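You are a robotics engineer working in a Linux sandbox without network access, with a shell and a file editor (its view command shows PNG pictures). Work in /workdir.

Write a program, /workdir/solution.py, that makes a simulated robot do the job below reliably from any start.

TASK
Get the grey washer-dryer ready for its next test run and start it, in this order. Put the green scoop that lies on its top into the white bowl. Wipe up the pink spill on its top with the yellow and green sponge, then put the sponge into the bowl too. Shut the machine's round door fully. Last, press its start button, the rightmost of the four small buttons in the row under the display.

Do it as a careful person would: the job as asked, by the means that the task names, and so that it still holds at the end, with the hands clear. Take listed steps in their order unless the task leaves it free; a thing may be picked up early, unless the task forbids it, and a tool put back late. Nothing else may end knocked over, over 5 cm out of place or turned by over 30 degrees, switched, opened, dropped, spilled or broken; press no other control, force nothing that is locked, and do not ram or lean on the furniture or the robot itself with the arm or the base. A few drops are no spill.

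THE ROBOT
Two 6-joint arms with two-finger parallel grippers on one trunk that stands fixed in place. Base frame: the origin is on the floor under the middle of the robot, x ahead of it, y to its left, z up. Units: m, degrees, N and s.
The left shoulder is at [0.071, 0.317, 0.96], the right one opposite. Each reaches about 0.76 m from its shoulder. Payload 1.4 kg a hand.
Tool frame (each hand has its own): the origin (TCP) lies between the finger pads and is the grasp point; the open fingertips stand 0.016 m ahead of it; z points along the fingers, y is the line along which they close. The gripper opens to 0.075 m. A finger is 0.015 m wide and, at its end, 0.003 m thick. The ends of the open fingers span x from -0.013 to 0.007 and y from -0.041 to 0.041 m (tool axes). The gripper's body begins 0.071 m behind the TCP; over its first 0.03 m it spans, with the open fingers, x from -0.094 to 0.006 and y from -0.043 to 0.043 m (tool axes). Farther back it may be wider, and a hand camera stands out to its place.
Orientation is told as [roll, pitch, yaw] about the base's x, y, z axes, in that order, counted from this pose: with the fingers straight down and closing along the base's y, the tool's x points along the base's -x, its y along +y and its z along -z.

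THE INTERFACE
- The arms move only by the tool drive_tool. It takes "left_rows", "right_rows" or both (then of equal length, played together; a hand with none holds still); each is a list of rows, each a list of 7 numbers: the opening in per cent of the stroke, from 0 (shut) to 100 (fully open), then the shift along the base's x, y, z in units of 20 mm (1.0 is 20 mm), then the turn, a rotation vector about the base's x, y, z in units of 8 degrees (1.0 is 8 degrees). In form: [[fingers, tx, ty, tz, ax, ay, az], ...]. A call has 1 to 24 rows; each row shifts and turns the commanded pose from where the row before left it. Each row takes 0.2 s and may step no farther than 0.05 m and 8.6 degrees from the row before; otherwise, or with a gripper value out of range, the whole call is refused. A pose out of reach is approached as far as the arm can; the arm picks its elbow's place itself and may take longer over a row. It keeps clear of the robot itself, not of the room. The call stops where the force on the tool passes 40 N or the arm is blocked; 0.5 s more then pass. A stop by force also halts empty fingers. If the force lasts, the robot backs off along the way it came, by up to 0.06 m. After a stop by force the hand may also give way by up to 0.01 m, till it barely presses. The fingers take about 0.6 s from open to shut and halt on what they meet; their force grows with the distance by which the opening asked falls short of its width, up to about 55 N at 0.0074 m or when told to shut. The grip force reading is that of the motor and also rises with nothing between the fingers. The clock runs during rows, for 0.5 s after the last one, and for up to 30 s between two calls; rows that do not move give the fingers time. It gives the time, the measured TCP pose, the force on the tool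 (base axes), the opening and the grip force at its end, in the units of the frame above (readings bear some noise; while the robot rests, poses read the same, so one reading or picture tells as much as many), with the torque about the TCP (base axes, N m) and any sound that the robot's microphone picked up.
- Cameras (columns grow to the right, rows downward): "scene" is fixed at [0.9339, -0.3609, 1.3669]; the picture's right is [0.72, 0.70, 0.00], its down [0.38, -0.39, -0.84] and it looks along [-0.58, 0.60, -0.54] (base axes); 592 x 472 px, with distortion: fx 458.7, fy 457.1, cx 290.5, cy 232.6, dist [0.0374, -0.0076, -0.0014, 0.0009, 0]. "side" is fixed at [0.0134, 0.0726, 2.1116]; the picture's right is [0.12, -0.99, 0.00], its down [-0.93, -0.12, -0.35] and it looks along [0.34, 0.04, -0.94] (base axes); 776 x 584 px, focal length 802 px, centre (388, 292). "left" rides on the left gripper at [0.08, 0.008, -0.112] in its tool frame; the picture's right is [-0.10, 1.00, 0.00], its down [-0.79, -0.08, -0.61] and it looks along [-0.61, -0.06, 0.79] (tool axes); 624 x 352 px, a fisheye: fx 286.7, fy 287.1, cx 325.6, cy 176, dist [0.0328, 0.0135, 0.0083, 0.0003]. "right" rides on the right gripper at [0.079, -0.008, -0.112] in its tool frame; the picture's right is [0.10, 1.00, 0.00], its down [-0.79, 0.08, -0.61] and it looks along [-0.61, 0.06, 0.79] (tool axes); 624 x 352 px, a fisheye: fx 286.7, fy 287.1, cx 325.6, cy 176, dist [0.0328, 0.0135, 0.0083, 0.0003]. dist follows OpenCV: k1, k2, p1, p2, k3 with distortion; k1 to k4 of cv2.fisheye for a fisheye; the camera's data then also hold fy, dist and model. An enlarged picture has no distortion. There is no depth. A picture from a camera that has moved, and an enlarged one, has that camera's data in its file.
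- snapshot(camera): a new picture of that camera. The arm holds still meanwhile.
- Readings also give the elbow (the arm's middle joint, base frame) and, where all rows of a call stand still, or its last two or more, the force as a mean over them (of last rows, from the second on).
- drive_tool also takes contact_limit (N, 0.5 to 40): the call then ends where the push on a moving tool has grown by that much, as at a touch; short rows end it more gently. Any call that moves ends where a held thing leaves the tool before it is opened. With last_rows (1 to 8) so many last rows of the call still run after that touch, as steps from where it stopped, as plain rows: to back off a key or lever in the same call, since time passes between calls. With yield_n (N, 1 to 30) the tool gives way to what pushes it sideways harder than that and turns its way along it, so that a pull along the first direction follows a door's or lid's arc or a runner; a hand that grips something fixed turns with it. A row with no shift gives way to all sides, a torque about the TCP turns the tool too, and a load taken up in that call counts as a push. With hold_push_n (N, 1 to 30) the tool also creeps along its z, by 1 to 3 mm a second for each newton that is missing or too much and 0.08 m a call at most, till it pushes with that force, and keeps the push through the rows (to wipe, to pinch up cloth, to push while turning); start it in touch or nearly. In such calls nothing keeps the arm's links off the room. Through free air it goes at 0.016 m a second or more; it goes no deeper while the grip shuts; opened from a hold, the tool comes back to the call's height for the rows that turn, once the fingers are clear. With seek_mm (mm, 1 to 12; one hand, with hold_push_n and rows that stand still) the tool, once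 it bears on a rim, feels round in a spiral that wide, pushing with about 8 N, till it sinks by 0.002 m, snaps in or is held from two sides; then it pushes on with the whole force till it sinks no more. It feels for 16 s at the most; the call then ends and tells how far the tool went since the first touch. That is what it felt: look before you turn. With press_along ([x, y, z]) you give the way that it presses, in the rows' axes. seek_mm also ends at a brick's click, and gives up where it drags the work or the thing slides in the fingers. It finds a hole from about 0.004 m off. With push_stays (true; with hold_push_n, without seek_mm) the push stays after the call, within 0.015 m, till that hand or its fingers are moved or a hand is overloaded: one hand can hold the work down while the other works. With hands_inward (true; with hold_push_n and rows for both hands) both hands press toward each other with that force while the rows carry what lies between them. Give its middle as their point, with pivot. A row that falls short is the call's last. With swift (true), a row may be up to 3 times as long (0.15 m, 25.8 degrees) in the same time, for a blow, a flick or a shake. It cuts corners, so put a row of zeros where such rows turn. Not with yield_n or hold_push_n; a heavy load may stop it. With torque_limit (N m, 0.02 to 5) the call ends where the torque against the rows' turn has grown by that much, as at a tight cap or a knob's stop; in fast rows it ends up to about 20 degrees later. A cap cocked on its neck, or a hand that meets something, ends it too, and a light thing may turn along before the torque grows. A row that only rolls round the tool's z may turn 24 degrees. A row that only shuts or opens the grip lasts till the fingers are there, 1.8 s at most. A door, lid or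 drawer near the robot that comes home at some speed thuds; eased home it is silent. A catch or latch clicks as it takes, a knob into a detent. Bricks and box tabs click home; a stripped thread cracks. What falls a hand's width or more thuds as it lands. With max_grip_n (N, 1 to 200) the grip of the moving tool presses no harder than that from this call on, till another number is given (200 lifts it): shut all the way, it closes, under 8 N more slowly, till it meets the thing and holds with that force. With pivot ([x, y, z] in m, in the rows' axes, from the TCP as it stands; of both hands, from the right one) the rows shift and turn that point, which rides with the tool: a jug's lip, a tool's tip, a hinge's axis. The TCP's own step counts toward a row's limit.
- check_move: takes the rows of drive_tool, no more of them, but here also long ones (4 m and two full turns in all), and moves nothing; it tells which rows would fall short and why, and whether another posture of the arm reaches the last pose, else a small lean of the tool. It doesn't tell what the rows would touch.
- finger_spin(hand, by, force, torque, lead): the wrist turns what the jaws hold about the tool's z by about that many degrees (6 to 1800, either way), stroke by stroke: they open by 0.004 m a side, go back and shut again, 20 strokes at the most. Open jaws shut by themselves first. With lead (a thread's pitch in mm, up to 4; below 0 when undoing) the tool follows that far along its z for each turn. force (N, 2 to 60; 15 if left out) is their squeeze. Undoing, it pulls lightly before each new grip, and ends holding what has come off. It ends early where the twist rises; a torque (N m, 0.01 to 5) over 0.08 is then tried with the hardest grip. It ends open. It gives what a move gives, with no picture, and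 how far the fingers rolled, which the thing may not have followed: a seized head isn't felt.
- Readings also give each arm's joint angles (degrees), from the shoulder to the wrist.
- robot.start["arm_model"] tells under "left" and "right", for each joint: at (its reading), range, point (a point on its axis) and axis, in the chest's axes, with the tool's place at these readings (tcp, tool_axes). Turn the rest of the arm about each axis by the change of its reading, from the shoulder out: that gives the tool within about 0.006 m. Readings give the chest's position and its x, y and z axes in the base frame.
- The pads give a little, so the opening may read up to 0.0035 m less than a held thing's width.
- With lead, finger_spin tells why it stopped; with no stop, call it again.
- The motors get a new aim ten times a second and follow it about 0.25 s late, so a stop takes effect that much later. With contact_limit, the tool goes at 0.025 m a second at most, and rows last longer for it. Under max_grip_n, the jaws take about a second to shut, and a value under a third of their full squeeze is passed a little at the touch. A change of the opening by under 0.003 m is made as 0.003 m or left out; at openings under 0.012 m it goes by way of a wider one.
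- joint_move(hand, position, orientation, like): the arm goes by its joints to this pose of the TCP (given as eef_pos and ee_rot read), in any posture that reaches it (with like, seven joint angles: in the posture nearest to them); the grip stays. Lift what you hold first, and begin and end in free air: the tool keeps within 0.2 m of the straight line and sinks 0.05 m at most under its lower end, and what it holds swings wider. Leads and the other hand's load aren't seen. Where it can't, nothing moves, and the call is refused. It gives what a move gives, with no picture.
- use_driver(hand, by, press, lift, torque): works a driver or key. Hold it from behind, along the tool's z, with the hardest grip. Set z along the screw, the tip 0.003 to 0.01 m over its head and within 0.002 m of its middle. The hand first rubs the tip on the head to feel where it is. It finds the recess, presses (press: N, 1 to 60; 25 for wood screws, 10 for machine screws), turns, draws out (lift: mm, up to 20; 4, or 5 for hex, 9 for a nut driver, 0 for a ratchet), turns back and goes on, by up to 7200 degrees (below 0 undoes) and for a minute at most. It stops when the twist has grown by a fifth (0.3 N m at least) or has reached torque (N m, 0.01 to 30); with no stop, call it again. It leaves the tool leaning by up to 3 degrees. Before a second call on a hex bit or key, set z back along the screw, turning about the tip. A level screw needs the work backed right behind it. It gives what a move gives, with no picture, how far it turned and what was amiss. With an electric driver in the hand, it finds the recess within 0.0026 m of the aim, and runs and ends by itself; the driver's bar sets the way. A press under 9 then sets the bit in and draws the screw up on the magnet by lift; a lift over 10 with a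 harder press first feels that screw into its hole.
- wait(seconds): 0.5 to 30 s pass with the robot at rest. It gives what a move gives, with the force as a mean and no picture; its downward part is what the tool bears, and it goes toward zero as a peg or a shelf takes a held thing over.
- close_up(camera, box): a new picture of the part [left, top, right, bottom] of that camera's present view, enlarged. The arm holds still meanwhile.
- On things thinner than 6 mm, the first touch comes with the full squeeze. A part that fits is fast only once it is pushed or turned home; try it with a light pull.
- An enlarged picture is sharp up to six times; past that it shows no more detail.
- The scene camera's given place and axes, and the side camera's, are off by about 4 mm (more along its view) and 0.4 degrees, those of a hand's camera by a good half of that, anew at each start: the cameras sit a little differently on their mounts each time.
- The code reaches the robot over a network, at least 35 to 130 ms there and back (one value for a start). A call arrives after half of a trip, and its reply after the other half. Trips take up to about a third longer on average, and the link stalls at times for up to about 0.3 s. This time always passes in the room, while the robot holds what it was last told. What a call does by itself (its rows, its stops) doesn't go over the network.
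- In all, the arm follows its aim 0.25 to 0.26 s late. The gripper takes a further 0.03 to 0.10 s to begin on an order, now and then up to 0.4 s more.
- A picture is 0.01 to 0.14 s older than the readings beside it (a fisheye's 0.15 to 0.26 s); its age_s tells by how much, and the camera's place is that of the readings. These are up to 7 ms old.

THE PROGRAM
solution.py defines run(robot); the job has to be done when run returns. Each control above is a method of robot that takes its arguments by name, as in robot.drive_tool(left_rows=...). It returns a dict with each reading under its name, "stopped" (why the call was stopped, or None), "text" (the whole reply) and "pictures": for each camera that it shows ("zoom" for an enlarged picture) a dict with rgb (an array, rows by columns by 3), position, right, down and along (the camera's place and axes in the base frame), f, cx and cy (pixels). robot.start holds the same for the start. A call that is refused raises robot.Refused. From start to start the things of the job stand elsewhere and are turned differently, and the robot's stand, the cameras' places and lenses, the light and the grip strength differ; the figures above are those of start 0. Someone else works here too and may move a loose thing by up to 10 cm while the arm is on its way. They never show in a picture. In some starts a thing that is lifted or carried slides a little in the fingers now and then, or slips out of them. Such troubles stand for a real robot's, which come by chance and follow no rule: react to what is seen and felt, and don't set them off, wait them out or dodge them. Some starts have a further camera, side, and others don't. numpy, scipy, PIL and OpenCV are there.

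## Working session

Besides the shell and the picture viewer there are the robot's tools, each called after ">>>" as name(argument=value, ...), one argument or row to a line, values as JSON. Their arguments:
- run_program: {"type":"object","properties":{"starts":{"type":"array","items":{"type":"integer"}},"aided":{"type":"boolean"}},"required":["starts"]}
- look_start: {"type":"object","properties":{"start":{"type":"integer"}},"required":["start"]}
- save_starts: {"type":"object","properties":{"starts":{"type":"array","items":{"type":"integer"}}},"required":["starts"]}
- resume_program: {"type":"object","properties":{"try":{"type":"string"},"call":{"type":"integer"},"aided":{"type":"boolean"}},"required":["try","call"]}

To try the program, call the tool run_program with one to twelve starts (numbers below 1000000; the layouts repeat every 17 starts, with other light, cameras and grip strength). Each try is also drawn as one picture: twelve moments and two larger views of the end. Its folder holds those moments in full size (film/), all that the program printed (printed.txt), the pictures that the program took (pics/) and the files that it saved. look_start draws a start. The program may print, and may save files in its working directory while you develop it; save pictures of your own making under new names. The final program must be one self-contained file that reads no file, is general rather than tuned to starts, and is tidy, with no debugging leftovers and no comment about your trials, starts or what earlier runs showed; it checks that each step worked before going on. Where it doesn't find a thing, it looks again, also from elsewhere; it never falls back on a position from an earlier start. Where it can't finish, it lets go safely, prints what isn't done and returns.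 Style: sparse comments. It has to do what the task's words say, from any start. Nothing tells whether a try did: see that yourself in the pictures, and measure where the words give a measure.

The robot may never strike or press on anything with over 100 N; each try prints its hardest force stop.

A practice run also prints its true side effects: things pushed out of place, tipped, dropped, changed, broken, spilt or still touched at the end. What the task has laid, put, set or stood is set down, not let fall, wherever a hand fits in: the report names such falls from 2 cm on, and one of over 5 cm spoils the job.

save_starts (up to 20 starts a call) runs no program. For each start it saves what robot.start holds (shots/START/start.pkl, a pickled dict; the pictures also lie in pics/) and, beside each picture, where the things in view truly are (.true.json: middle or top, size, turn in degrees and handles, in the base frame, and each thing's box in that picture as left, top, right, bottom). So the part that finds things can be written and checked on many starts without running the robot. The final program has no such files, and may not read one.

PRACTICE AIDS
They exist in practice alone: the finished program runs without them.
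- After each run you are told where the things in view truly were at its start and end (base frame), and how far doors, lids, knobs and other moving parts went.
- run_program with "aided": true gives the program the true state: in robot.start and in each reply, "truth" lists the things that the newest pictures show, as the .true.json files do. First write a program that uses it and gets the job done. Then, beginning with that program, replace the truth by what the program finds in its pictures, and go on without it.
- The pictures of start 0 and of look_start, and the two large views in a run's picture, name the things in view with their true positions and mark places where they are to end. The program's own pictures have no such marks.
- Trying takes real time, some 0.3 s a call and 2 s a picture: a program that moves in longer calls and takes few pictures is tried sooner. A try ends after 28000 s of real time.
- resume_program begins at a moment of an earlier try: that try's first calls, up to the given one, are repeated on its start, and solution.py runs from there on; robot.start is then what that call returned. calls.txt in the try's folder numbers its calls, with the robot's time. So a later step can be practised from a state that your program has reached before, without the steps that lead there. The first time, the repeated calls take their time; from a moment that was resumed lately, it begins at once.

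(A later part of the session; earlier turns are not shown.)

```bash
cd /workdir; wc -l src/*; cat mk.sh; cat src/00_head.py src/10_kin.py src/20_view.py
```

```text
   74 src/00_head.py
   59 src/10_kin.py
  119 src/20_view.py
   66 src/30_machine.py
  204 src/40_things.py
  190 src/50_arm.py
  193 src/60_plan.py
  305 src/70_top.py
  263 src/80_front.py
   36 src/90_run.py
 1509 total
#!/bin/bash
cd /workdir; (cat src/*.py; echo "NOSIDE=${1:-0}"; cat $2 dev/log.py) > solution.py; python3 -m py_compile solution.py
"""Clear and wipe the washer-dryer's top, shut its door and press its start button."""
import copy
import itertools
from collections import namedtuple

import cv2
import numpy as np
from scipy import ndimage
from scipy.optimize import least_squares
from scipy.spatial.transform import Rotation

UP = np.array([0.0, 0.0, 1.0])
FINGERTIP = np.array([-0.006, 0.0, 0.0165])
STROKE = 0.075
TOP_Z = 0.852
TOP_SIZE = 0.596


class Failed(Exception):
    pass


def unit(v):
    return v / np.linalg.norm(v, axis=-1, keepdims=True)


def wrap(degrees, period=360):
    return (degrees + period / 2) % period - period / 2


def euler(order, *degrees):
    angles = np.stack(np.broadcast_arrays(*degrees), -1)
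    flat = Rotation.from_euler(order, angles.reshape(-1, len(order)), degrees=True).as_matrix()
    return flat.reshape(angles.shape[:-1] + (3, 3))


def pose(position=(0, 0, 0), axes=np.eye(3)):
    position = np.asarray(position, float)
    T = np.zeros(np.broadcast_shapes(position.shape[:-1], axes.shape[:-2]) + (4, 4))
    T[..., :3, :3], T[..., :3, 3], T[..., 3, 3] = axes, position, 1
    return T


def inv(T):
    return np.linalg.inv(T)


def apply(T, points):
    points = np.asarray(points, float)
    shift = T[..., :3, 3] if T.ndim == 2 or points.ndim == 1 else T[..., None, :3, 3]
    return points @ np.swapaxes(T[..., :3, :3], -1, -2) + shift


def shifted(T, by):
    return pose(by) @ T


def nudged(T, twist):
    """T shifted by twist[:3] and turned about its own origin by the rotation vector twist[3:]."""
    return pose(T[:3, 3] + twist[:3], Rotation.from_rotvec(twist[3:]).as_matrix() @ T[:3, :3])


def twist_between(A, B):
    return np.r_[B[:3, 3] - A[:3, 3], Rotation.from_matrix(B[:3, :3] @ A[:3, :3].T).as_rotvec()]


def apart(options, T, metres, degrees):
    turn = ((options[..., :3, :3] - T[:3, :3]) ** 2).sum((-1, -2)) / 2
    return ((options[..., :3, 3] - T[:3, 3]) ** 2).sum(-1) / metres ** 2 + turn / np.radians(degrees) ** 2


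def tool_axes(yaw, lean, roll=0):
    """Fingers down, their tips then swung by lean toward the heading yaw and by roll sideways."""
    return euler("ZXY", yaw, roll, 180 - np.asarray(lean, float))


class Chain:
    """Closed-form kinematics of a yaw, three pitches, a sideways wrist joint and a roll."""

    def __init__(self, model, chest):
        point = apply(chest, model["point"])
        axis = unit(np.array(model["axis"])[5:] @ chest[:3, :3].T)
        tool = chest @ pose(model["tcp"], np.array(model["tool_axes"]).T)
        wrist = point[6] + axis[1] * ((point[5] - point[6]) @ axis[1])
        self.base = np.r_[point[0, :2], point[1, 2]]
        links = np.diff([self.base, point[1], point[3], point[4], wrist], axis=0)
        self.lengths = np.linalg.norm(links, axis=1)
        self.wrist = apply(inv(tool), wrist)
        crook = model["at"][3] - np.degrees(np.arccos(unit(links[1]) @ unit(links[2])))
        limits = np.array(model["range"])[[0, 1, 3, 4, 5, 6]]
        limits[0] = np.sort(limits[0] * np.sign(model["axis"][0][2]))
        limits[2] = np.maximum(limits[2] - crook, 14)
        limits[3] += crook
        limits[4] -= limits[4].mean()
        self.limits = limits

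    def _in_plane(self, T):
        """The arm plane's yaw, the tool's axes and pitch in it, and the wrist's place from the shoulder."""
        R = T[..., :3, :3]
        w = T[..., :3, 3] + R @ self.wrist - self.base
        yaw = np.degrees(np.arctan2(w[..., 1], w[..., 0]))
        M = euler("z", -yaw) @ R
        pitch = np.arctan2(M[..., 0, 2], M[..., 2, 2]) % (2 * np.pi)
        r = np.hypot(w[..., 0], w[..., 1]) - self.lengths[0] - self.lengths[3] * np.sin(pitch)
        return yaw, M, pitch, r, w[..., 2] - self.lengths[3] * np.cos(pitch)

    def overreach(self, T):
        return np.maximum(np.hypot(*self._in_plane(T)[3:]) - self.lengths[1:3].sum(), 0)

    def joints(self, T):
        yaw, M, pitch, r, h = self._in_plane(T)
        side = -np.arcsin(np.clip(M[..., 1, 2], -1, 1))
        roll = np.arctan2(M[..., 1, 0], M[..., 1, 1])
        upper, fore = self.lengths[1:3]
        bend = np.arccos(np.clip((r * r + h * h - upper ** 2 - fore ** 2) / (2 * upper * fore), -1, 1))
        lift = np.arctan2(r, h) - np.arctan2(fore * np.sin(bend), upper + fore * np.cos(bend))
        return np.stack([yaw, *np.degrees([lift, bend, pitch - lift - bend, side, roll])], -1)

    def skeleton(self, q):
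        """Shoulder, elbow, wrist pitch joint and wrist centre."""
        tilt = np.radians(np.concatenate([90 + 0 * q[..., :1], np.cumsum(q[..., 1:4], -1)], -1))
        r, h = np.cumsum(self.lengths * np.sin(tilt), -1), np.cumsum(self.lengths * np.cos(tilt), -1)
        yaw = np.radians(q[..., :1])
        return self.base + np.stack([r * np.cos(yaw), r * np.sin(yaw), h], -1)

    def tool(self, q):
        R = euler("ZYX", q[..., 0], q[..., 1:4].sum(-1), q[..., 4]) @ euler("z", q[..., 5])
        return pose(self.skeleton(q)[..., 3, :] - R @ self.wrist, R)

    def slack(self, T):
        """Degrees left to the nearest joint limit; negative where T is out of reach."""
        q = self.joints(T)
        return np.minimum(q - self.limits[:, 0], self.limits[:, 1] - q).min(-1)


class View:
    """A picture with its lens and the camera's pose T; hidden marks the pixels that show the hand."""

    def __init__(self, picture):
        self.rgb = cv2.GaussianBlur(np.asarray(picture["rgb"], np.float32), (0, 0), 0.8) + 1
        axes = np.array([picture["right"], picture["down"], picture["along"]], float).T
        self.T = pose(picture["position"], Rotation.from_matrix(axes).as_matrix())
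        self.focal = np.array([picture["f"], picture.get("fy", picture["f"])], float)
        self.centre = np.array([picture["cx"], picture["cy"]]) - 0.5
        self.fisheye = picture.get("model") == "fisheye"
        self.dist = picture.get("dist", np.zeros(5))
        self.size = np.array(self.rgb.shape[1::-1])
        self.hidden = np.zeros(self.rgb.shape[:2], bool)

    def _bend(self, xy):
        r2 = np.minimum((xy ** 2).sum(-1, keepdims=True), 2.0)
        if self.fisheye:
            return xy * np.polyval([*self.dist[3::-1], 1], r2)
        k1, k2, p1, p2, k3 = self.dist
        p = np.array([p2, p1])
        return xy * (np.polyval([k3, k2, k1, 1], r2) + 2 * np.clip(xy @ p, -0.1, 0.1)[..., None]) + r2 * p

    def project(self, points, T=None):
        q = apply(inv(self.T if T is None else T), points)
        if self.fisheye:
            r = np.linalg.norm(q[..., :2], axis=-1, keepdims=True) + 1e-12
            xy = q[..., :2] * np.arctan2(r, q[..., 2:]) / r
        else:
            xy = q[..., :2] / np.maximum(q[..., 2:], 1e-3)
        return self._bend(xy) * self.focal + self.centre

    def rays(self, pixels):
        xy = bent = (np.asarray(pixels, float) - self.centre) / self.focal
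        for _ in range(12):
            xy = xy + bent - self._bend(xy)
        r = np.linalg.norm(xy, axis=-1, keepdims=True) + 1e-12
        depth = r / np.tan(r) if self.fisheye else np.ones_like(r)
        return unit(np.concatenate([xy, depth], -1)) @ self.T[:3, :3].T

    def on_level(self, pixels, z):
        d = self.rays(pixels)
        return self.T[:3, 3] + d * (z - self.T[2, 3]) / np.minimum(d[..., 2:], -1e-3)

    def at(self, pixels, image=None):
        image = np.asarray(self.rgb if image is None else image, np.float32)
        grid = np.clip(pixels, -9, 9999).astype(np.float32).reshape(-1, pixels.shape[-2], 2)
        return cv2.remap(image, grid, None, cv2.INTER_LINEAR).reshape(pixels.shape[:-1] + image.shape[2:])

    def shows(self, pixels):
        return self.at(pixels, ~self.hidden) > 0.99


def snapshot(robot, camera):
    return View(robot.snapshot(camera=camera)["pictures"][camera])


def chroma(rgb):
    """Red against green and yellow against blue, whatever the brightness."""
    r, g, b = np.moveaxis(np.log(rgb + 8), -1, 0)
    return np.stack([r - g, (r + g) / 2 - b], -1)


def top_step(inner, outer, white):
    """How much two neighbouring colours look like the rim of the machine's top, from 0 to 1."""
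    bright_in, bright_out = np.log(inner.mean(-1) + 8), np.log(outer.mean(-1) + 8)
    tint_in, tint_out = (np.linalg.norm(chroma(c) - chroma(white), axis=-1) for c in (inner, outer))
    step = np.maximum(bright_in - bright_out + 1.5 * (tint_out - tint_in), 0)
    dull = np.maximum(np.log(white.mean() + 8) - bright_in, 0)
    return step / (step + 0.12) * np.exp(-(dull / 0.35) ** 2 - (tint_in / 0.12) ** 2)


def align(view, points, along, outward, strength, pivot, spread, reach):
    """Move the camera so that known edge points fall on the picture's edges.

    spread is the covariance of the twist about pivot, reach the search width in pixels.
    Returns the twist, its information matrix and the number of points that agree.
    """
    mount, twist = inv(pivot) @ view.T, np.zeros(6)
    root, random = np.linalg.cholesky(spread), np.random.default_rng(0)

    def pixels(of, t):
        return view.project(of, nudged(pivot, t) @ mount)

    for width in (reach, 5, 3):
        here = pixels(points, twist)
        normal = unit(pixels(points + 1e-3 * along, twist) - here + 1e-9)[:, ::-1] * [1, -1]
        normal *= np.sign(((pixels(points + 1e-3 * outward, twist) - here) * normal).sum(1))[:, None]
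        slope = np.stack([((pixels(points, twist + 1e-3 * d) - here) * normal).sum(1) / 1e-3 for d in root.T], 1)
        offsets = np.arange(-width - 2, width + 2.1, 0.5)
        line = here[:, None] + offsets[:, None] * normal[:, None]
        colour, shown, offsets = view.at(line), view.shows(line), offsets[4:-4]
        score = strength(colour[:, :-8], colour[:, 8:]) * (shown[:, :-8] & shown[:, 8:])
        sharp = np.linalg.norm(colour[:, 5:-3] - colour[:, 3:-5], axis=-1)
        use = score.max(1) > 0.15
        if use.sum() < 12:
            return np.zeros(6), np.zeros((6, 6)), 0
        score, sharp, slope, rows = score[use], sharp[use], slope[use], np.arange(use.sum())
        score *= sharp >= ndimage.maximum_filter1d(sharp, 5, axis=1)
        now = np.linalg.solve(root, twist)
        steps = random.normal(size=(1500, 6)) if width > 5 else np.zeros((1, 6))
        for blur in (8, 5, 3, 2, 1.2) if width > 5 else (2, 1.2):
            near = score[:, None, :] * np.exp(-0.5 * ((offsets[:, None] - offsets) / blur) ** 2).astype(np.float32)
            value, target = near.max(2), offsets[near.argmax(2)]
            for _ in range(3):
                index = np.clip(np.rint((steps @ slope.T + width) * 2), 0, len(offsets) - 1).astype(int)
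                weight = value[rows, index]
                best = np.argsort(0.5 * ((steps + now) ** 2).sum(1) - weight.sum(1))[:150]
                weighted = weight[best, None, :] * slope.T / blur ** 2
                wanted = weighted @ target[rows, index[best]][..., None] - now[:, None]
                steps = np.linalg.solve(weighted @ slope + np.eye(6), wanted)[..., 0]
        twist = twist + root @ steps[0]
    information = inv(root).T @ (weighted[0] @ slope) @ inv(root)
    return twist, information, int((weight[best[0]] > 0.15).sum())


def spread_of(metres, degrees):
    return np.diag(np.repeat([metres, np.radians(degrees)], 3) ** 2)
```

```bash
cd /workdir; cat src/30_machine.py src/40_things.py
```

```text
class Machine:
    """Its frame T sits at the middle of the top's front edge: x to the right, y into it, z up."""

    def __init__(self, T):
        self.T = T

    def point(self, x, y, z):
        return apply(self.T, np.stack(np.broadcast_arrays(x, y, z), -1))

    def grid(self, step, z=0.0):
        ticks = np.arange(step / 2, TOP_SIZE, step)
        return self.point(ticks - TOP_SIZE / 2, ticks[:, None], z)

    def inset(self, points):
        """How far inside the top's outline the points lie."""
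        local = apply(inv(self.T), points)
        return TOP_SIZE / 2 - np.maximum(abs(local[..., 0]), abs(local[..., 1] - TOP_SIZE / 2))

    def white(self, view):
        pixels = view.project(self.grid(0.02)[2:-2, 2:-2])
        colours = view.at(pixels)[view.shows(pixels)]
        if len(colours) < 10:
            return np.full(3, 180.0)
        level = colours.mean(1)
        return np.median(colours[level >= 0.7 * np.percentile(level, 85)], 0)

    def align(self, view, pivot, spread, reach):
        turns = euler("z", np.repeat([0, 90, 180, 270], 50))
        run = np.tile(np.linspace(-0.48, 0.48, 50), 4)[:, None]
        along, outward = turns[:, :, 0] @ self.T[:3, :3].T, turns[:, :, 1] @ self.T[:3, :3].T
        points = self.point(0, TOP_SIZE / 2, -0.001) + TOP_SIZE * (outward / 2 + run * along)
        white = self.white(view)
        return align(view, points, along, outward, lambda a, b: top_step(a, b, white), pivot, spread, reach)


def find_machine(views):
    """The bright square at the top's height that has green things on it; its front faces the robot."""
    step, found = 0.006, []
    ticks, side = np.arange(-0.9, 0.9, step), round(TOP_SIZE / step)
    for yaw in np.arange(0, 90, 1.5):
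        frame = pose([0.6, 0, TOP_Z], euler("z", yaw))
        plane = apply(frame, np.stack(np.broadcast_arrays(ticks[:, None], ticks, 0), -1))
        score, green = 0, 0
        for view in views:
            pixels = view.project(plane)
            colour, shown = view.at(pixels), view.shows(pixels)
            tint = chroma(colour)
            pale = np.log(np.maximum(colour.mean(-1), 70)) - 1.5 * np.linalg.norm(tint, axis=-1)
            green = green + ndimage.uniform_filter(1.0 * (tint[..., 0] < -0.3), side)
            for axis in (0, 1):
                rise = ndimage.correlate1d(pale, [-0.5, -0.5, 0, 0.5, 0.5], axis) * ndimage.minimum_filter(shown, 5)
                for sign in (1, -1):
                    edge = ndimage.uniform_filter1d(np.clip(sign * rise, 0, 0.2), side, 1 - axis)
                    score = score + np.roll(edge, sign * (side // 2), axis)
        score = score * np.where(green > 5e-4, 1, 0.4) / len(views)
        found.append((score.max(), yaw, *plane.reshape(-1, 3)[score.argmax()]))
    score, yaw, *middle = max(found)
    if score < 0.2:
        return None
    away = np.degrees(np.arctan2(middle[1], middle[0])) - 90
    machine = Machine(pose(middle, euler("z", away + wrap(yaw - away, 90))) @ pose([0, -TOP_SIZE / 2, 0]))
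    loose = spread_of(0.004, 0.4) + np.diag([0.02, 0.02, 0, 0, 0, 0.03]) ** 2
    twist = np.mean([machine.align(view, machine.T, loose, 15)[0] for view in views], 0)
    return Machine(nudged(machine.T, -twist * [1, 1, 0, 0, 0, 1]))


def ring(radius, z, count=20):
    a = np.linspace(0, 2 * np.pi, count, endpoint=False)
    return np.stack(np.broadcast_arrays(radius * np.cos(a), radius * np.sin(a), z), -1)


def lattice(xs, ys, zs):
    return np.stack(np.meshgrid(xs, ys, zs), -1).reshape(-1, 3)


def box_distance(points, low, high):
    out = np.maximum(np.subtract(low, points), np.subtract(points, high))
    return np.linalg.norm(np.maximum(out, 0), axis=-1) + np.minimum(out.max(-1), 0)


class Bowl:
    PROFILE = np.array([[0, 0.006], [0.05, 0.006], [0.07, 0.025], [0.081, 0.05], [0.087, 0.1]])
    RADIUS, HEIGHT = PROFILE[-1]
    UNSEEN = (9.0, 0.0)  # in nobody's way

    def __init__(self, xy):
        self.foot = np.array([*xy[:2], TOP_Z])

    def off_axis(self, points):
        return np.linalg.norm((points - self.foot)[..., :2], axis=-1)

    def distance(self, points):
        r, h, gap = self.off_axis(points), points[..., 2] - TOP_Z, np.inf
        for (r0, h0), (dr, dh) in zip(self.PROFILE, np.diff(self.PROFILE, axis=0)):
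            t = np.clip(((r - r0) * dr + (h - h0) * dh) / (dr * dr + dh * dh), 0, 1)
            gap = np.minimum(gap, np.hypot(r - r0 - t * dr, h - h0 - t * dh))
        return gap

    def drop(self, points):
        """How far the points lie above the bowl's inner surface."""
        return points[..., 2] - TOP_Z - np.interp(self.off_axis(points), *self.PROFILE.T)

    def outline(self, view, rim_only=False):
        rings = np.vstack([ring(r, h, 36) for r, h in self.PROFILE[-1 if rim_only else 1:]])
        return hull_mask(view, [rings + self.foot])


def hull_mask(view, parts, grow=0):
    mask = np.zeros(view.hidden.shape, np.uint8)
    for points in parts:
        pixels = np.clip(np.rint(view.project(points)), -3000, 3000).astype(np.int32)
        cv2.fillConvexPoly(mask, cv2.convexHull(pixels), 1)
    return cv2.dilate(mask, np.ones((2 * grow + 1,) * 2, np.uint8)) > 0


def overlap(a, b):
    return (a & b).sum() / max((a | b).sum(), 1)


def find_bowl(views, machine):
    """The place on the top where a circle of the rim's size and height follows an edge all round."""
    spokes = ring(1.0, 0.0, 72)

    def support(middles):
        total, count = 0, 0
        for view in views:
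            rim = middles[:, None] + Bowl.RADIUS * spokes
            here = view.project(rim)
            along = unit(np.roll(here, 1, 1) - np.roll(here, -1, 1) + 1e-9)
            across = along[..., ::-1] * [1, -1]
            grey = np.log(view.rgb.mean(-1) + 8)
            a, b, c = (view.at(here + k * across, grey) for k in (-2, 0, 2))
            d, e = (view.at(here + k * along, grey) for k in (-2, 2))
            edge = np.maximum(np.maximum(2 * b - a - c, 0) + abs(a - c) - 2 * abs(d - e), 0)
            seen = view.shows(here) & (b > np.log(0.45 * machine.white(view).mean()))
            total, count = total + (edge / (edge + 0.04) * seen).sum(1), count + seen.sum(1)
        return total / (count + 20 * len(views))

    middles = machine.grid(0.006, Bowl.HEIGHT)[6:-6, 6:-6].reshape(-1, 3)
    for span, keep in ((0.004, 12), (0.001, 1)):
        near = np.linspace(-span, span, 5)
        middles = (middles[np.argsort(-support(middles))[:keep], None] + lattice(near, near, [0])).reshape(-1, 3)
    score = support(middles)
    print('DBG support', score.max().round(2))
    return Bowl(middles[score.argmax()]) if score.max() > 0.25 else None


# The fingers close on point along axis; they may be turned by leeway (degrees) and raised by play.
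Grip = namedtuple("Grip", "point axis width leeway play cost")


class Thing:
    """A loose thing: its convex parts, the ways it can lie and be gripped, and its pose T when last seen."""

    LYING = np.array([0.03, 0.03, 0.0015, 0, 0, 1.0])
    HELD = np.array([0.008, 0.003, 0.008, 0.2, 0.2, 0.2])

    def __init__(self, name, parts, lies, hues, grips, squeeze, release):
        self.name, self.parts, self.lies, self.hues = name, parts, lies, hues
        self.grips, self.squeeze, self.release = grips, squeeze, release
        self.points = np.vstack(parts)
        self.T = None

    def distance(self, points, T=None):
        local = apply(inv(self.T if T is None else T), points)
        return np.min([box_distance(local, part.min(0), part.max(0)) for part in self.parts], 0)

    def pixels(self, view, machine):
        white = machine.white(view)
        red, green, blue = np.moveaxis(view.rgb / white, -1, 0)
        tint = np.stack([green - red, green - blue], -1) / (green[..., None] + 0.06)
        soft = cv2.GaussianBlur(tint, (0, 0), 1.2)
        hue = np.degrees(np.arctan2(soft[..., 1], soft[..., 0]))
        mask = (np.linalg.norm(tint, axis=-1) > 0.19) & (hue > self.hues[0]) & (hue < self.hues[1])
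        return ndimage.binary_opening(mask & ~view.hidden, np.ones((2, 2)))

    def outline(self, view, machine, T):
        """Its pixels about the pose T."""
        mask = self.pixels(view, machine)
        labels = ndimage.label(ndimage.binary_dilation(mask, iterations=2))[0]
        touched = np.bincount(labels[mask & hull_mask(view, [apply(T, part) for part in self.parts], 6)])
        return ndimage.binary_fill_holes(ndimage.binary_closing(mask & np.isin(labels, np.flatnonzero(touched >= 60))))

    def misfit(self, T, eye, rays):
        """How far the rays pass outside the outline of the thing at T, in radians."""
        ahead = unit(rays.mean(0))
        side = unit(np.cross(ahead, [0.3, 0.5, 0.1]))
        basis = np.stack([side, np.cross(ahead, side), ahead], 1)
        seen, gaps = rays @ basis, []
        seen = seen[:, :2] / seen[:, 2:]
        for part in self.parts:
            flat = (apply(T, part) - eye) @ basis
            flat = flat[:, :2] / np.maximum(flat[:, 2:], 0.01)
            hull = flat[cv2.convexHull(flat.astype(np.float32), returnPoints=False)[:, 0]]
            normals = unit(np.roll(hull, -1, 0) - hull + 1e-12)[:, ::-1] * [1, -1]
            gaps.append((seen @ normals.T - (hull * normals).sum(1)).max(1))
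        return np.min(gaps, 0)

    def fit(self, view, blob, guesses, spread):
        """The pose near one of the guesses whose outline matches the blob, and their overlap."""
        if not blob.any():
            return 0, guesses[0]
        contours = cv2.findContours(blob.astype(np.uint8), cv2.RETR_EXTERNAL, cv2.CHAIN_APPROX_NONE)[0]
        edge = np.vstack(contours)[:, 0]
        edge = edge[::max(1, len(edge) // 120)]
        free = ndimage.binary_erosion(~view.hidden, iterations=2)[edge[:, 1], edge[:, 0]]
        rays, fits = view.rays(edge), []
        for guess in guesses:
            def residuals(x):
                gap = self.misfit(nudged(guess, x * spread), view.T[:3, 3], rays) * view.focal[0] + 0.5
                return np.r_[np.where(gap > 0, gap / (1 + gap ** 2) ** 0.2, free * np.arcsinh(gap)), 2 * x]

            result = least_squares(residuals, np.zeros(6), max_nfev=25, ftol=1e-3)
            T = nudged(guess, result.x * spread)
            model = hull_mask(view, [apply(T, part) for part in self.parts]) & ~view.hidden
            fits.append((overlap(model, blob), T))
        return max(fits, key=lambda fit: fit[0])

    def find(self, view, machine):
        """Its pose on the machine's top and how well that matches the picture."""
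        mask = self.pixels(view, machine)
        labels, count = ndimage.label(ndimage.binary_dilation(mask, iterations=2))
        sizes, best = np.bincount(labels[mask], minlength=count + 1), (0, None)
        for label in np.argsort(-sizes)[:8]:
            blob = ndimage.binary_fill_holes(ndimage.binary_closing(mask & (labels == label)))
            if blob.sum() < 40:
                break
            middle = view.on_level(np.argwhere(blob).mean(0)[::-1], TOP_Z + 0.02)
            area = blob.sum() * (np.linalg.norm(middle - view.T[:3, 3]) / view.focal[0]) ** 2
            if machine.inset(middle) < 0 or not 3e-4 < area < 0.016:
                continue
            for rank, lie in enumerate(self.lies):
                if best[0] > 0.87:
                    break
                middle[2] = TOP_Z - (self.points @ lie.T)[:, 2].min()
                guesses = pose(middle, euler("z", np.arange(0, 360, 45)) @ lie)
                match, T = self.fit(view, blob, guesses, self.LYING)
                best = max(best, (match - 0.04 * (rank > 0), T), key=lambda fit: fit[0])
        return best


def make_scoop():
    cup = np.vstack([ring(0.021, 0.014), ring(0.0175, -0.014)]) - [0.025, 0, 0]
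    handle = lattice(np.linspace(-0.005, 0.068, 8), [-0.0075, 0.0075], [0.011, 0.014])
    lies = [np.eye(3), euler("x", 180), euler("xy", 83, 8), euler("xy", -83, 8), euler("y", 18)]
    grips = [Grip([0.02, 0, 0.0125], [0, 1, 0], 0.015, 25, 0, 0), Grip([0.02, 0, 0.0125], [0, 0, 1], 0.003, 25, 0.005, 1),
             Grip([-0.025, 0, 0.004], [0, 1, 0], 0.041, 25, 0.008, 6), Grip([-0.025, 0, 0], [0, 0, 1], 0.028, 15, 0.008, 3)]
    return Thing("scoop", [cup, handle], lies, (0, 31), grips, squeeze=25, release=0.018)


def make_sponge():
    corners = lattice([-0.0385, 0, 0.0385], [-0.0235, 0.0235], [-0.0155, 0.0155])
    block = (corners[:, None] + ring(0.0085, 0, 8)).reshape(-1, 3)
    grips = [Grip([0, 0, 0], [0, 1, 0], 0.064, 1, 0.012, 0), Grip([0, 0, 0], [0, 0, 1], 0.031, 8, 0.012, 0)]
    return Thing("sponge", [block], [np.eye(3), euler("x", 90), euler("y", 90)], (31, 116), grips, squeeze=11, release=0.04)


def find_spill(view, machine):
    """Over a 2 mm grid on the top: which cells the picture shows, and which of them are pink."""
    cells = machine.grid(0.002)
    pixels = view.project(cells)
    colour = view.at(pixels) / machine.white(view)
    red, green, blue = np.moveaxis(np.log(colour + 0.02), -1, 0)
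    seen = view.shows(pixels) & (colour.mean(-1) > 0.4) & (red - green > -0.12) & (green - blue < 0.2)
    seen = ndimage.binary_erosion(seen, iterations=2) & (machine.inset(cells) > 0.012)
    pink = (red + blue) / 2 - green
    pink -= np.median(pink[seen]) if seen.any() else 0
    return seen, ndimage.binary_opening(seen & (pink > 0.045) & (red - green > 0.05), np.ones((2, 2)))
```

```bash
cd /workdir; cat src/50_arm.py src/60_plan.py
```

```text
def polyline(corners, step):
    corners = np.asarray(corners, float)
    pieces = [np.linspace(a, b, int(np.linalg.norm(b - a) / step) + 1, endpoint=False)
              for a, b in zip(corners, corners[1:])]
    return np.vstack(pieces + [corners[-1:]])


def both_fingers(points, width):
    return [(np.asarray(points) + [0, width / 2, 0]) * [1, sign, 1] for sign in (1, -1)]


def hand_parts(width):
    """The fingers and the gripper's body as convex point sets in the tool frame."""
    tip = lattice([-0.007, 0.007], [0, 0.003], [0.017])
    waist = lattice([-0.032, 0.007], [0, 0.008], [-0.011])
    root = lattice([-0.075, 0.007], [0, 0.024], [-0.048, -0.065])
    body = lattice([-0.1, 0.007], [-0.043 - width / 4, 0.043 + width / 4], [-0.06, -0.085])
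    return both_fingers(np.vstack([tip, waist]), width) + both_fingers(np.vstack([waist, root]), width) + [body]


def hand_balls(width):
    """The whole hand with its camera as rows of x, y, z and radius."""
    inner = polyline([[0.007, 0, -0.03], [0.007, 0, 0.016], [-0.008, 0, 0.016], [-0.05, 0, -0.03]], 0.008)
    outer = polyline([[0.007, 0.023, -0.05], [0.007, 0.008, -0.011], [0.007, 0.003, 0.016], [-0.008, 0.003, 0.016],
                      [-0.055, 0.016, -0.035], [-0.098, 0.023, -0.052]], 0.01)
    half = max(0.043, width / 2 + 0.023) - 0.005
    rails = [polyline([[0.002, y, z], [-0.095, y, z], [-0.095, -y, z], [0.002, -y, z], [0.002, y, z]], 0.012)
             for y, z in ((half, -0.063), (0.038, -0.078), (0.038, -0.094))]
    groups = [(np.vstack(both_fingers(np.vstack([inner, outer]), width)), 0.0), (np.vstack(rails), 0.006),
              (polyline([[-0.044, 0, -0.1], [-0.044, 0, -0.19]], 0.02), 0.031),
              (polyline([[-0.01, 0, -0.122], [0.075, 0, -0.122]], 0.008), 0.007),
              (lattice([0.087], [-0.008, 0.008], [-0.122]), 0.017)]
    return np.vstack([np.c_[points, np.full(len(points), radius)] for points, radius in groups])


def camera_mount(view, width):
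    """The camera's pose in the tool frame, corrected by where it sees the fingers' outline."""
    edges = [([0.006, 0.0032, 0.0125], [0.006, 0.0072, -0.0095], [0, 1, 0], 8),
             ([0.006, 0.0092, -0.0155], [0.006, 0.0212, -0.0455], [0, 1, 0], 12),
             ([-0.010, 0, 0.0105], [-0.048, 0, -0.0295], [0, -1, 0], 12),
             ([0.005, 0.0010, 0.0165], [0.005, 0.0020, 0.0165], [0, 0, 1], 6)]
    points = np.vstack([np.linspace(a, b, n) for a, b, _, n in edges])
    along = np.vstack([[unit(np.subtract(b, a))] * n for a, b, _, n in edges])
    outward = np.vstack([[out] * n for _, _, out, n in edges])

    def dark_inside(inner, outer):
        step = np.maximum(np.log((outer + 8) / (inner + 8)).max(-1), 0)
        return step / (step + 0.25)

    mirrored = [np.vstack(both_fingers(*pair)) for pair in ((points, width), (along, 0), (outward, 0))]
    return nudged(view.T, align(view, *mirrored, dark_inside, view.T, spread_of(0.0025, 0.25), 16)[0])


class Arm:
    """One arm. Poses are where the hand truly is; aim and reading are in the motors' own terms."""

    ROW = np.repeat([0.02, np.radians(8)], 3)

    def __init__(self, robot, side):
        start = robot.start
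        self.robot, self.side = robot, side
        self.chain = Chain(start["arm_model"][side], pose(start["chest position"], np.array(start["chest axes"]).T))
        self.note(start)
        self.aim, self.opening = self.reading, self.width
        self.home, self.clicks = self.reading, 0
        self.held, self.in_hand = None, None
        view = View(start["pictures"][side])
        view.T = inv(self.reading) @ view.T
        self.mount = camera_mount(view, self.width)
        # The reading's error: an offset in each joint, and a twist in the base frame.
        self.error = np.zeros(12)
        self.spread = np.diag(np.r_[0.7, 0.7, 0.7, 2, 2, 2, [0.007] * 3, [0.015] * 3] ** 2)

    def note(self, reply):
        axes = euler("xyz", *reply[self.side + "_ee_rot"]) @ np.diag([-1.0, 1, -1])
        self.reading = pose(reply[self.side + "_eef_pos"], axes)
        self.width = reply[self.side + "_width"]
        self.force = np.array(reply[self.side + "_contact_force"])

    def error_basis(self, T):
        moved = self.chain.tool(self.chain.joints(T) + np.vstack([np.zeros(6), np.eye(6)]))
        return np.c_[np.transpose([twist_between(moved[0], M) for M in moved[1:]]), np.eye(6)]

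    def offset(self, T):
        return self.error_basis(T) @ self.error

    @property
    def T(self):
        return nudged(self.reading, self.offset(self.reading))

    def nominal(self, T):
        offset = self.offset(T.reshape(-1, 4, 4)[0])
        return pose(T[..., :3, 3] - offset[:3], Rotation.from_rotvec(-offset[3:]).as_matrix() @ T[..., :3, :3])

    def slack(self, T):
        return self.chain.slack(self.nominal(T))

    def strain(self, options):
        slack = self.slack(options)
        return (short_of(slack, 12) / 5) ** 2 + 20 * short_of(slack, 5) + 4000 * self.chain.overreach(options)

    def own_pixels(self, view):
        parts = hand_parts(self.width) + ([apply(self.in_hand, p) for p in self.held.parts] if self.held else [])
        return hull_mask(view, [apply(view.T @ inv(self.mount), part) for part in parts], 3)

    def body_parts(self):
        joints = self.chain.skeleton(self.chain.joints(self.reading))
        cube = lattice(*[[-0.04, 0.04]] * 3)
        links = [np.vstack([a + cube, b + cube]) for a, b in zip(joints, joints[1:])]
        return links + [apply(self.T, part) for part in hand_parts(self.width)]

    def locate(self, view, match):
        """Place a hand picture by match, which aligns it with known edges, and learn the error from it."""
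        view.T = self.T @ self.mount
        view.hidden = self.own_pixels(view) | (view.rgb.max(-1) < 6)
        self.spread[6:, 6:] += spread_of(0.0012, 0.25)
        H = self.error_basis(self.reading)
        expected = H @ self.spread @ H.T
        reach = int(np.clip(1000 * np.sqrt(expected.diagonal().max()), 14, 45))
        twist, information, count = match(view, self.T, expected, reach)
        if count >= 25:
            gain = self.spread @ H.T @ inv(expected)
            self.error = self.error + gain @ twist
            self.spread = self.spread - gain @ (expected - inv(inv(expected) + information)) @ gain.T
            view.T = self.T @ self.mount
        return view

    def look(self, match):
        return self.locate(snapshot(self.robot, self.side), match)

    def drive(self, aims, rest=2, **options):
        """Command a list of closely spaced poses."""
        aims = aims + (aims or [self.aim])[-1:] * rest
        fingers = float(np.clip(100 * self.opening / STROKE, 0, 100))
        for first in range(0, len(aims), 24):
            part = [self.aim, *aims[first:first + 24]]
            rows = [[fingers, *map(float, twist_between(a, b) / self.ROW)] for a, b in zip(part, part[1:])]
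            reply = self.robot.drive_tool(**{self.side + "_rows": rows}, **options)
            self.note(reply)
            self.clicks += "click" in (reply.get("heard") or "")
            fell_short = "out of reach" in reply["text"]
            self.aim = self.reading if reply["stopped"] or fell_short else part[-1]
            if reply["stopped"] and "contact_limit" not in options:
                raise Failed(reply["stopped"])
            if fell_short and apart(self.reading, part[-1], 0.025, 10) > 1:
                raise Failed(f"the {self.side} arm fell short")

    def between(self, start, goal, pace):
        """Poses on the joints' straight way from start to goal, about pace apart."""
        a, b = self.chain.joints(start), self.chain.joints(goal)
        count = int(max(np.linalg.norm((goal - start)[:3, 3]), 0.006 * np.linalg.norm(b - a)) / pace) + 1
        return list(self.chain.tool(np.linspace(a, b, count + 1)[1:]))

    def straight(self, start, goal):
        """Where the hand passes on that way."""
        way = self.between(self.nominal(start), self.nominal(goal), 0.015)
        return np.array([start] + [nudged(T, self.offset(T)) for T in way])

    def move(self, poses, pace=0.025, **options):
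        aims = [self.aim]
        for T in poses:
            if self.slack(T) < -1:
                raise Failed(f"the {self.side} arm cannot reach far enough")
            aims += self.between(aims[-1], self.nominal(T), pace)
        self.drive(aims[1:], **options)

    def slide(self, T, rest=2):
        """Move the command by what the hand lacks of T, which cancels the lag of the soft joints."""
        lack = twist_between(self.T, T)
        count = int(3 * np.linalg.norm(lack / self.ROW)) + 1
        self.drive([nudged(self.aim, lack * (i + 1) / count) for i in range(count)], rest)

    def settle(self, T, within=0.002):
        for _ in range(4):
            lack = twist_between(self.T, T)
            if np.linalg.norm(lack[:3]) < within:
                break
            self.slide(nudged(self.T, 0.85 * lack), rest=1)

    def tap(self, direction, reach, newtons):
        """Press and come off in one call: a key that is held near its switching point may act twice."""
        way = [shifted(self.aim, depth * direction) for depth in np.arange(0.003, reach, 0.003)]
        back = [shifted(way[-1], -0.018 * direction), shifted(way[-1], 0.012 * UP - 0.03 * direction)]
        self.drive(way + back, rest=0, contact_limit=newtons, last_rows=len(back))

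    def grip(self, opening, **options):
        self.opening = opening
        self.drive([], rest=6, **options)


def short_of(value, wanted):
    return np.maximum(wanted - value, 0)


def refine(cost, T, metres, degrees, rounds=6):
    """A cheaper pose near T by random search; returns it with its cost."""
    random, scale = np.random.default_rng(1), np.r_[np.broadcast_to(metres, 3), [np.radians(degrees)] * 3]
    for _ in range(rounds):
        twists = random.normal(size=(120, 6)) * scale * np.linspace(0, 1.3, 120)[:, None]
        options = pose(T[:3, 3] + twists[:, :3], Rotation.from_rotvec(twists[:, 3:]).as_matrix() @ T[:3, :3])
        costs = cost(options)
        T, scale = options[costs.argmin()], scale * 0.8
        if costs.min() < 1e-6:
            break
    return T, costs.min()


class Planner:
    """Poses and ways for one arm over the machine's top, clear of the bowl and the loose things."""

    LEAN = 32  # leaning more, the hand's camera meets the rim when the fingers are in the bowl

    def __init__(self, arm, machine, bowl, things, width=None):
        self.arm, self.machine, self.bowl = arm, machine, bowl
        self.things = [thing for thing in things if thing.T is not None and thing is not arm.held]
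        self.hand = hand_balls(arm.width if width is None else width)
        self.load = apply(arm.in_hand, arm.held.points) if arm.held else np.zeros((0, 3))
        self.balls = np.vstack([self.hand, np.pad(self.load, ((0, 0), (0, 1)))])
        # The soft arm sags, and a load may slide or swing down in the fingers.
        self.cruise = TOP_Z + Bowl.HEIGHT + (0.065 if arm.held else 0.03)

    def room(self, options, balls=None, top=True):
        balls = self.balls if balls is None else balls
        points = apply(options, balls[:, :3])
        gaps = [solid.distance(points) for solid in [self.bowl, *self.things]] + [points[..., 2] - TOP_Z] * top
        return (np.min(gaps, 0) - balls[:, 3]).min(-1)

    def lowest(self, options):
        return (apply(options, self.balls[:, :3])[..., 2] - self.balls[:, 3]).min(-1)

    def ascent(self, T, height=None):
        """Poses that raise the hand from T by height, or else until all of it is over the bowl's rim."""
        way, room = [T], min(self.room(T), 0.012)
        while len(way) <= height / 0.012 if height else self.lowest(way[-1]) < self.cruise:
            if len(way) > 25:
                raise Failed("the hand has no way up")
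            wish, room = shifted(way[-1], 0.012 * UP), min(room + 0.002, 0.016)
            room = min(room, max(self.room(wish), 0.003)) if height else room

            def cost(options):
                return (apart(options, wish, 0.005, 5) + (short_of(options[:, 2, 3], wish[2, 3]) / 0.002) ** 2
                        + self.arm.strain(options) + (short_of(self.room(options), room) / 0.002) ** 2)

            way.append(refine(cost, wish, 0.004, 3, 5)[0])
        return way

    def crossing(self, start, goal, depth=3):
        """Poses that lead from start to goal, bent upward where the straight way would be too low."""
        way = self.arm.straight(start, goal)
        floor = min(self.cruise, self.lowest(start), self.lowest(goal))
        if depth == 0 or self.lowest(way).min() > floor - 0.004:
            return [goal]
        middle = way[len(way) // 2]

        def cost(options):
            low = short_of(self.lowest(options), floor + 0.01)
            return apart(options, middle, 0.03, 15) + self.arm.strain(options) + (low / 0.002) ** 2

        via = refine(cost, middle, 0.02, 6)[0]
        return self.crossing(start, via, depth - 1) + self.crossing(via, goal, depth - 1)

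    def route(self, goal):
        way = self.arm.straight(self.arm.T, goal)
        low = self.lowest(way)
        room = min(self.room(shifted(way, -sag * UP), top=False).min() for sag in (0, 0.02))
        if len(way) < 14 and room > 0.012 and low.min() > max(low[[0, -1]].min() - 0.008, TOP_Z + 0.008):
            return [goal]
        up, down = self.ascent(self.arm.T), self.ascent(goal)
        return up[1:] + self.crossing(up[-1], down[-1]) + down[-2::-1]

    def viewpoint(self, view, points, distance, avoid=()):
        """A high pose from which the hand's camera has a free view of the points, unlike the poses to avoid."""
        free = ndimage.distance_transform_edt(np.pad(~self.arm.own_pixels(view)[1:-1, 25:-25], ((1, 1), (25, 25))))
        middle, random, count = points.mean(0), np.random.default_rng(2), 2500
        now = self.arm.chain.joints(self.arm.reading)

        def cost(options):
            cameras = options @ self.arm.mount
            pixels, eye = view.project(points, cameras), cameras[:, :3, 3]
            span = np.linalg.norm(eye - middle, axis=1)
            sight = middle + np.linspace(0.15, 1, 30)[:, None] * (eye - middle)[:, None]
            joints, hand = self.arm.chain.joints(options), options[:, :3, 3]
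            astray = short_of(self.machine.inset(hand), 0.12) + short_of(self.bowl.off_axis(hand), 0.14)
            return (((short_of(view.at(pixels, free), 30) / 8) ** 2).mean(1) + ((span - distance) / 0.08) ** 2
                    + (((pixels.mean(1) - view.centre) / 200) ** 2).sum(1) + (2.5 - 2.5 * (eye - middle)[:, 2] / span) ** 2
                    + (short_of(self.bowl.distance(sight).min(1), 0.025) / 0.008) ** 2
                    + (short_of(self.lowest(options), self.cruise + 0.004) / 0.002) ** 2 + self.arm.strain(options)
                    + (((joints - now) / 90) ** 2).sum(1) + (joints[:, 4] / 40) ** 2 + bool(self.arm.held) * (astray / 0.02) ** 2
                    + sum(6 * np.exp(-apart(options, T, 0.08, 40)) for T in avoid))

        heading = np.degrees(np.arctan2(*(middle - self.arm.chain.base)[1::-1]))
        axes = tool_axes(heading + random.uniform(-100, 100, count), random.uniform(-20, 50, count), random.normal(0, 12, count))
        options = pose(middle + random.uniform([-0.25, -0.2, 0.1], [0.15, 0.2, 0.26], (count, 3)), axes)
        options = options[np.argsort(self.arm.strain(options), kind="stable")[:600]]
        return refine(cost, options[cost(options).argmin()], 0.03, 10, 8)[0]

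    def grasp(self, thing):
        """The best reachable grasp of the thing, and the grip that it uses."""
        found = []
        for grip in thing.grips:
            axis, point = thing.T[:3, :3] @ grip.axis, apply(thing.T, grip.point)
            if abs(axis[2]) > 0.5:
                continue
            square = np.degrees(np.arctan2(-axis[0], axis[1]))
            flip, off, leans, roll = (a.ravel() for a in np.meshgrid(
                [0, 180], grip.leeway * np.linspace(-2, 2, 13), np.arange(-9, 55, 3), np.arange(-20, 21, 5)))
            options = pose(point, tool_axes(square + flip + off, leans, roll)) @ pose([0.004, 0, -0.002])
            tips = apply(options, self.hand[self.hand[:, 2] > 0.01, :3])[..., 2].min(1)
            raised = short_of(tips, TOP_Z + 0.009)
            options[:, 2, 3] += raised
            cost = (grip.cost + (off / grip.leeway) ** 2 + ((leans - self.LEAN) / 20) ** 2 + (roll / 10) ** 2
                    + (short_of(grip.play, raised) / 0.006) ** 2 + self.arm.strain(options)
                    + (self.arm.chain.joints(options)[:, 5] / 150) ** 2)
            few = np.argsort(cost)[:250]
            room = self.room(options[few], self.hand[self.hand[:, 3] > 0])
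            cost = cost[few] + (short_of(room, 0.018) / 0.004) ** 2 + (short_of(self.room(options[few]), 0.004) / 0.002) ** 2
            found.append((cost.min(), options[few[cost.argmin()]], grip))
        cost, T, grip = min(found, key=lambda entry: entry[0], default=(np.inf, None, None))
        if cost > 60:
            raise Failed(f"there is no way to grasp the {thing.name}")
        return T, grip

    def placing(self, floor):
        """The pose that presses the held thing lightly into the bowl, whose contents come up to floor."""
        bowl, arm = self.bowl, self.arm

        def gap(options):
            load = apply(options, self.load)
            return np.minimum(bowl.drop(load), load[..., 2] - floor).min(1) + 0.007

        def rested(options):
            return shifted(options, -gap(options)[:, None] * UP)

        def cost(options):
            load, lack = apply(options, self.load), gap(options)
            return ((load[..., 2].mean(1) - floor) / 0.003 + (bowl.off_axis(load).max(1) / 0.03) ** 2 + self.arm.strain(options)
                    + (short_of(lack, 0) / 0.001) ** 2 + (short_of(self.room(options, self.hand), 0.012) / 0.003) ** 2
                    + (arm.chain.joints(options)[:, 5] / 100) ** 2)

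        grid = lattice(np.arange(-180, 180, 15), np.arange(-10, 55, 6), np.arange(-20, 21, 10))
        options = pose(bowl.foot, tool_axes(*grid.T)) @ pose(-(self.load.min(0) + self.load.max(0)) / 2)
        options = rested(options)
        options = options[np.argsort(self.arm.strain(options), kind="stable")[:500]]
        T, price = min((refine(cost, options[i], 0.008, 5, 10) for i in np.argsort(cost(options))[:3]), key=lambda fit: fit[1])
        if price > 80:
            raise Failed("the hand cannot reach into the bowl")
        return T

    def lanes(self, axes, forward, dirt, clearance):
        """Straight runs of tool poses that slide the held sponge over the dirt, and the share that they miss."""
        body, sideways, middle = self.arm.held.points @ axes.T, np.cross(UP, forward), dirt.mean(0)
        depth, breadth = (body @ forward).max(), 0.6 * (body @ sideways).max()
        ahead, aside = (dirt - middle) @ forward, (dirt - middle) @ sideways
        count = int(np.ptp(aside) / (2 * breadth)) + 1
        run = np.arange(ahead.min() - depth - 0.009, ahead.max() + depth + 0.012, 0.008)
        lanes, rubbed = [], np.zeros(len(dirt))
        for lane in aside.min() + (np.arange(count) + 0.5) * np.ptp(aside) / count:
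            places = middle + lane * sideways + run[:, None] * forward - body[:, 2].min() * UP
            options = pose(places, axes) @ inv(self.arm.in_hand)
            room = self.room(options, top=False)
            labels, stretches = ndimage.label((room > clearance) & (self.machine.inset(places) > 0.02)
                                              & (self.arm.slack(options) > 8) & (self.arm.slack(shifted(options, 0.04 * UP)) > 6))
            good = labels == 1 + np.bincount(labels, minlength=2)[1:].argmax()
            if stretches and good.sum() > 2 and room[good][[0, -1]].max() > 0.004:
                lanes.append(options[good][::1 if room[good][0] > room[good][-1] else -1])
                rubbed += (abs(aside - lane) < breadth + 0.006) * (abs(ahead - run[good, None]) < depth - 0.006).sum(0)
        return lanes, (short_of(rubbed, 1) + short_of(rubbed, 5) / 5).mean() / 2

    def strokes(self, resting, dirt):
        """The best lanes for the sponge, lying as at resting; they touch the bowl only if it overhangs the dirt."""
        now, plans = self.arm.chain.joints(self.arm.reading), []
        for clearance, turn in itertools.product((0.013, 0.004, -0.008), range(0, 360, 15)):
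            axes = euler("z", turn) @ resting[:3, :3]
            for forward in axes.T[abs(axes[2]) < 0.5]:
                lanes, missed = self.lanes(axes, unit(forward * [1, 1, 0]), dirt, clearance)
                if lanes:
                    strain = (((self.arm.chain.joints(np.vstack(lanes)) - now) / 250) ** 2).sum(1).max()
                    plans.append((20 * missed + 0.3 * len(lanes) + strain - 150 * clearance, lanes))
        if not plans:
            raise Failed("the sponge cannot reach the spill")
        return min(plans, key=lambda plan: plan[0])[1]
```

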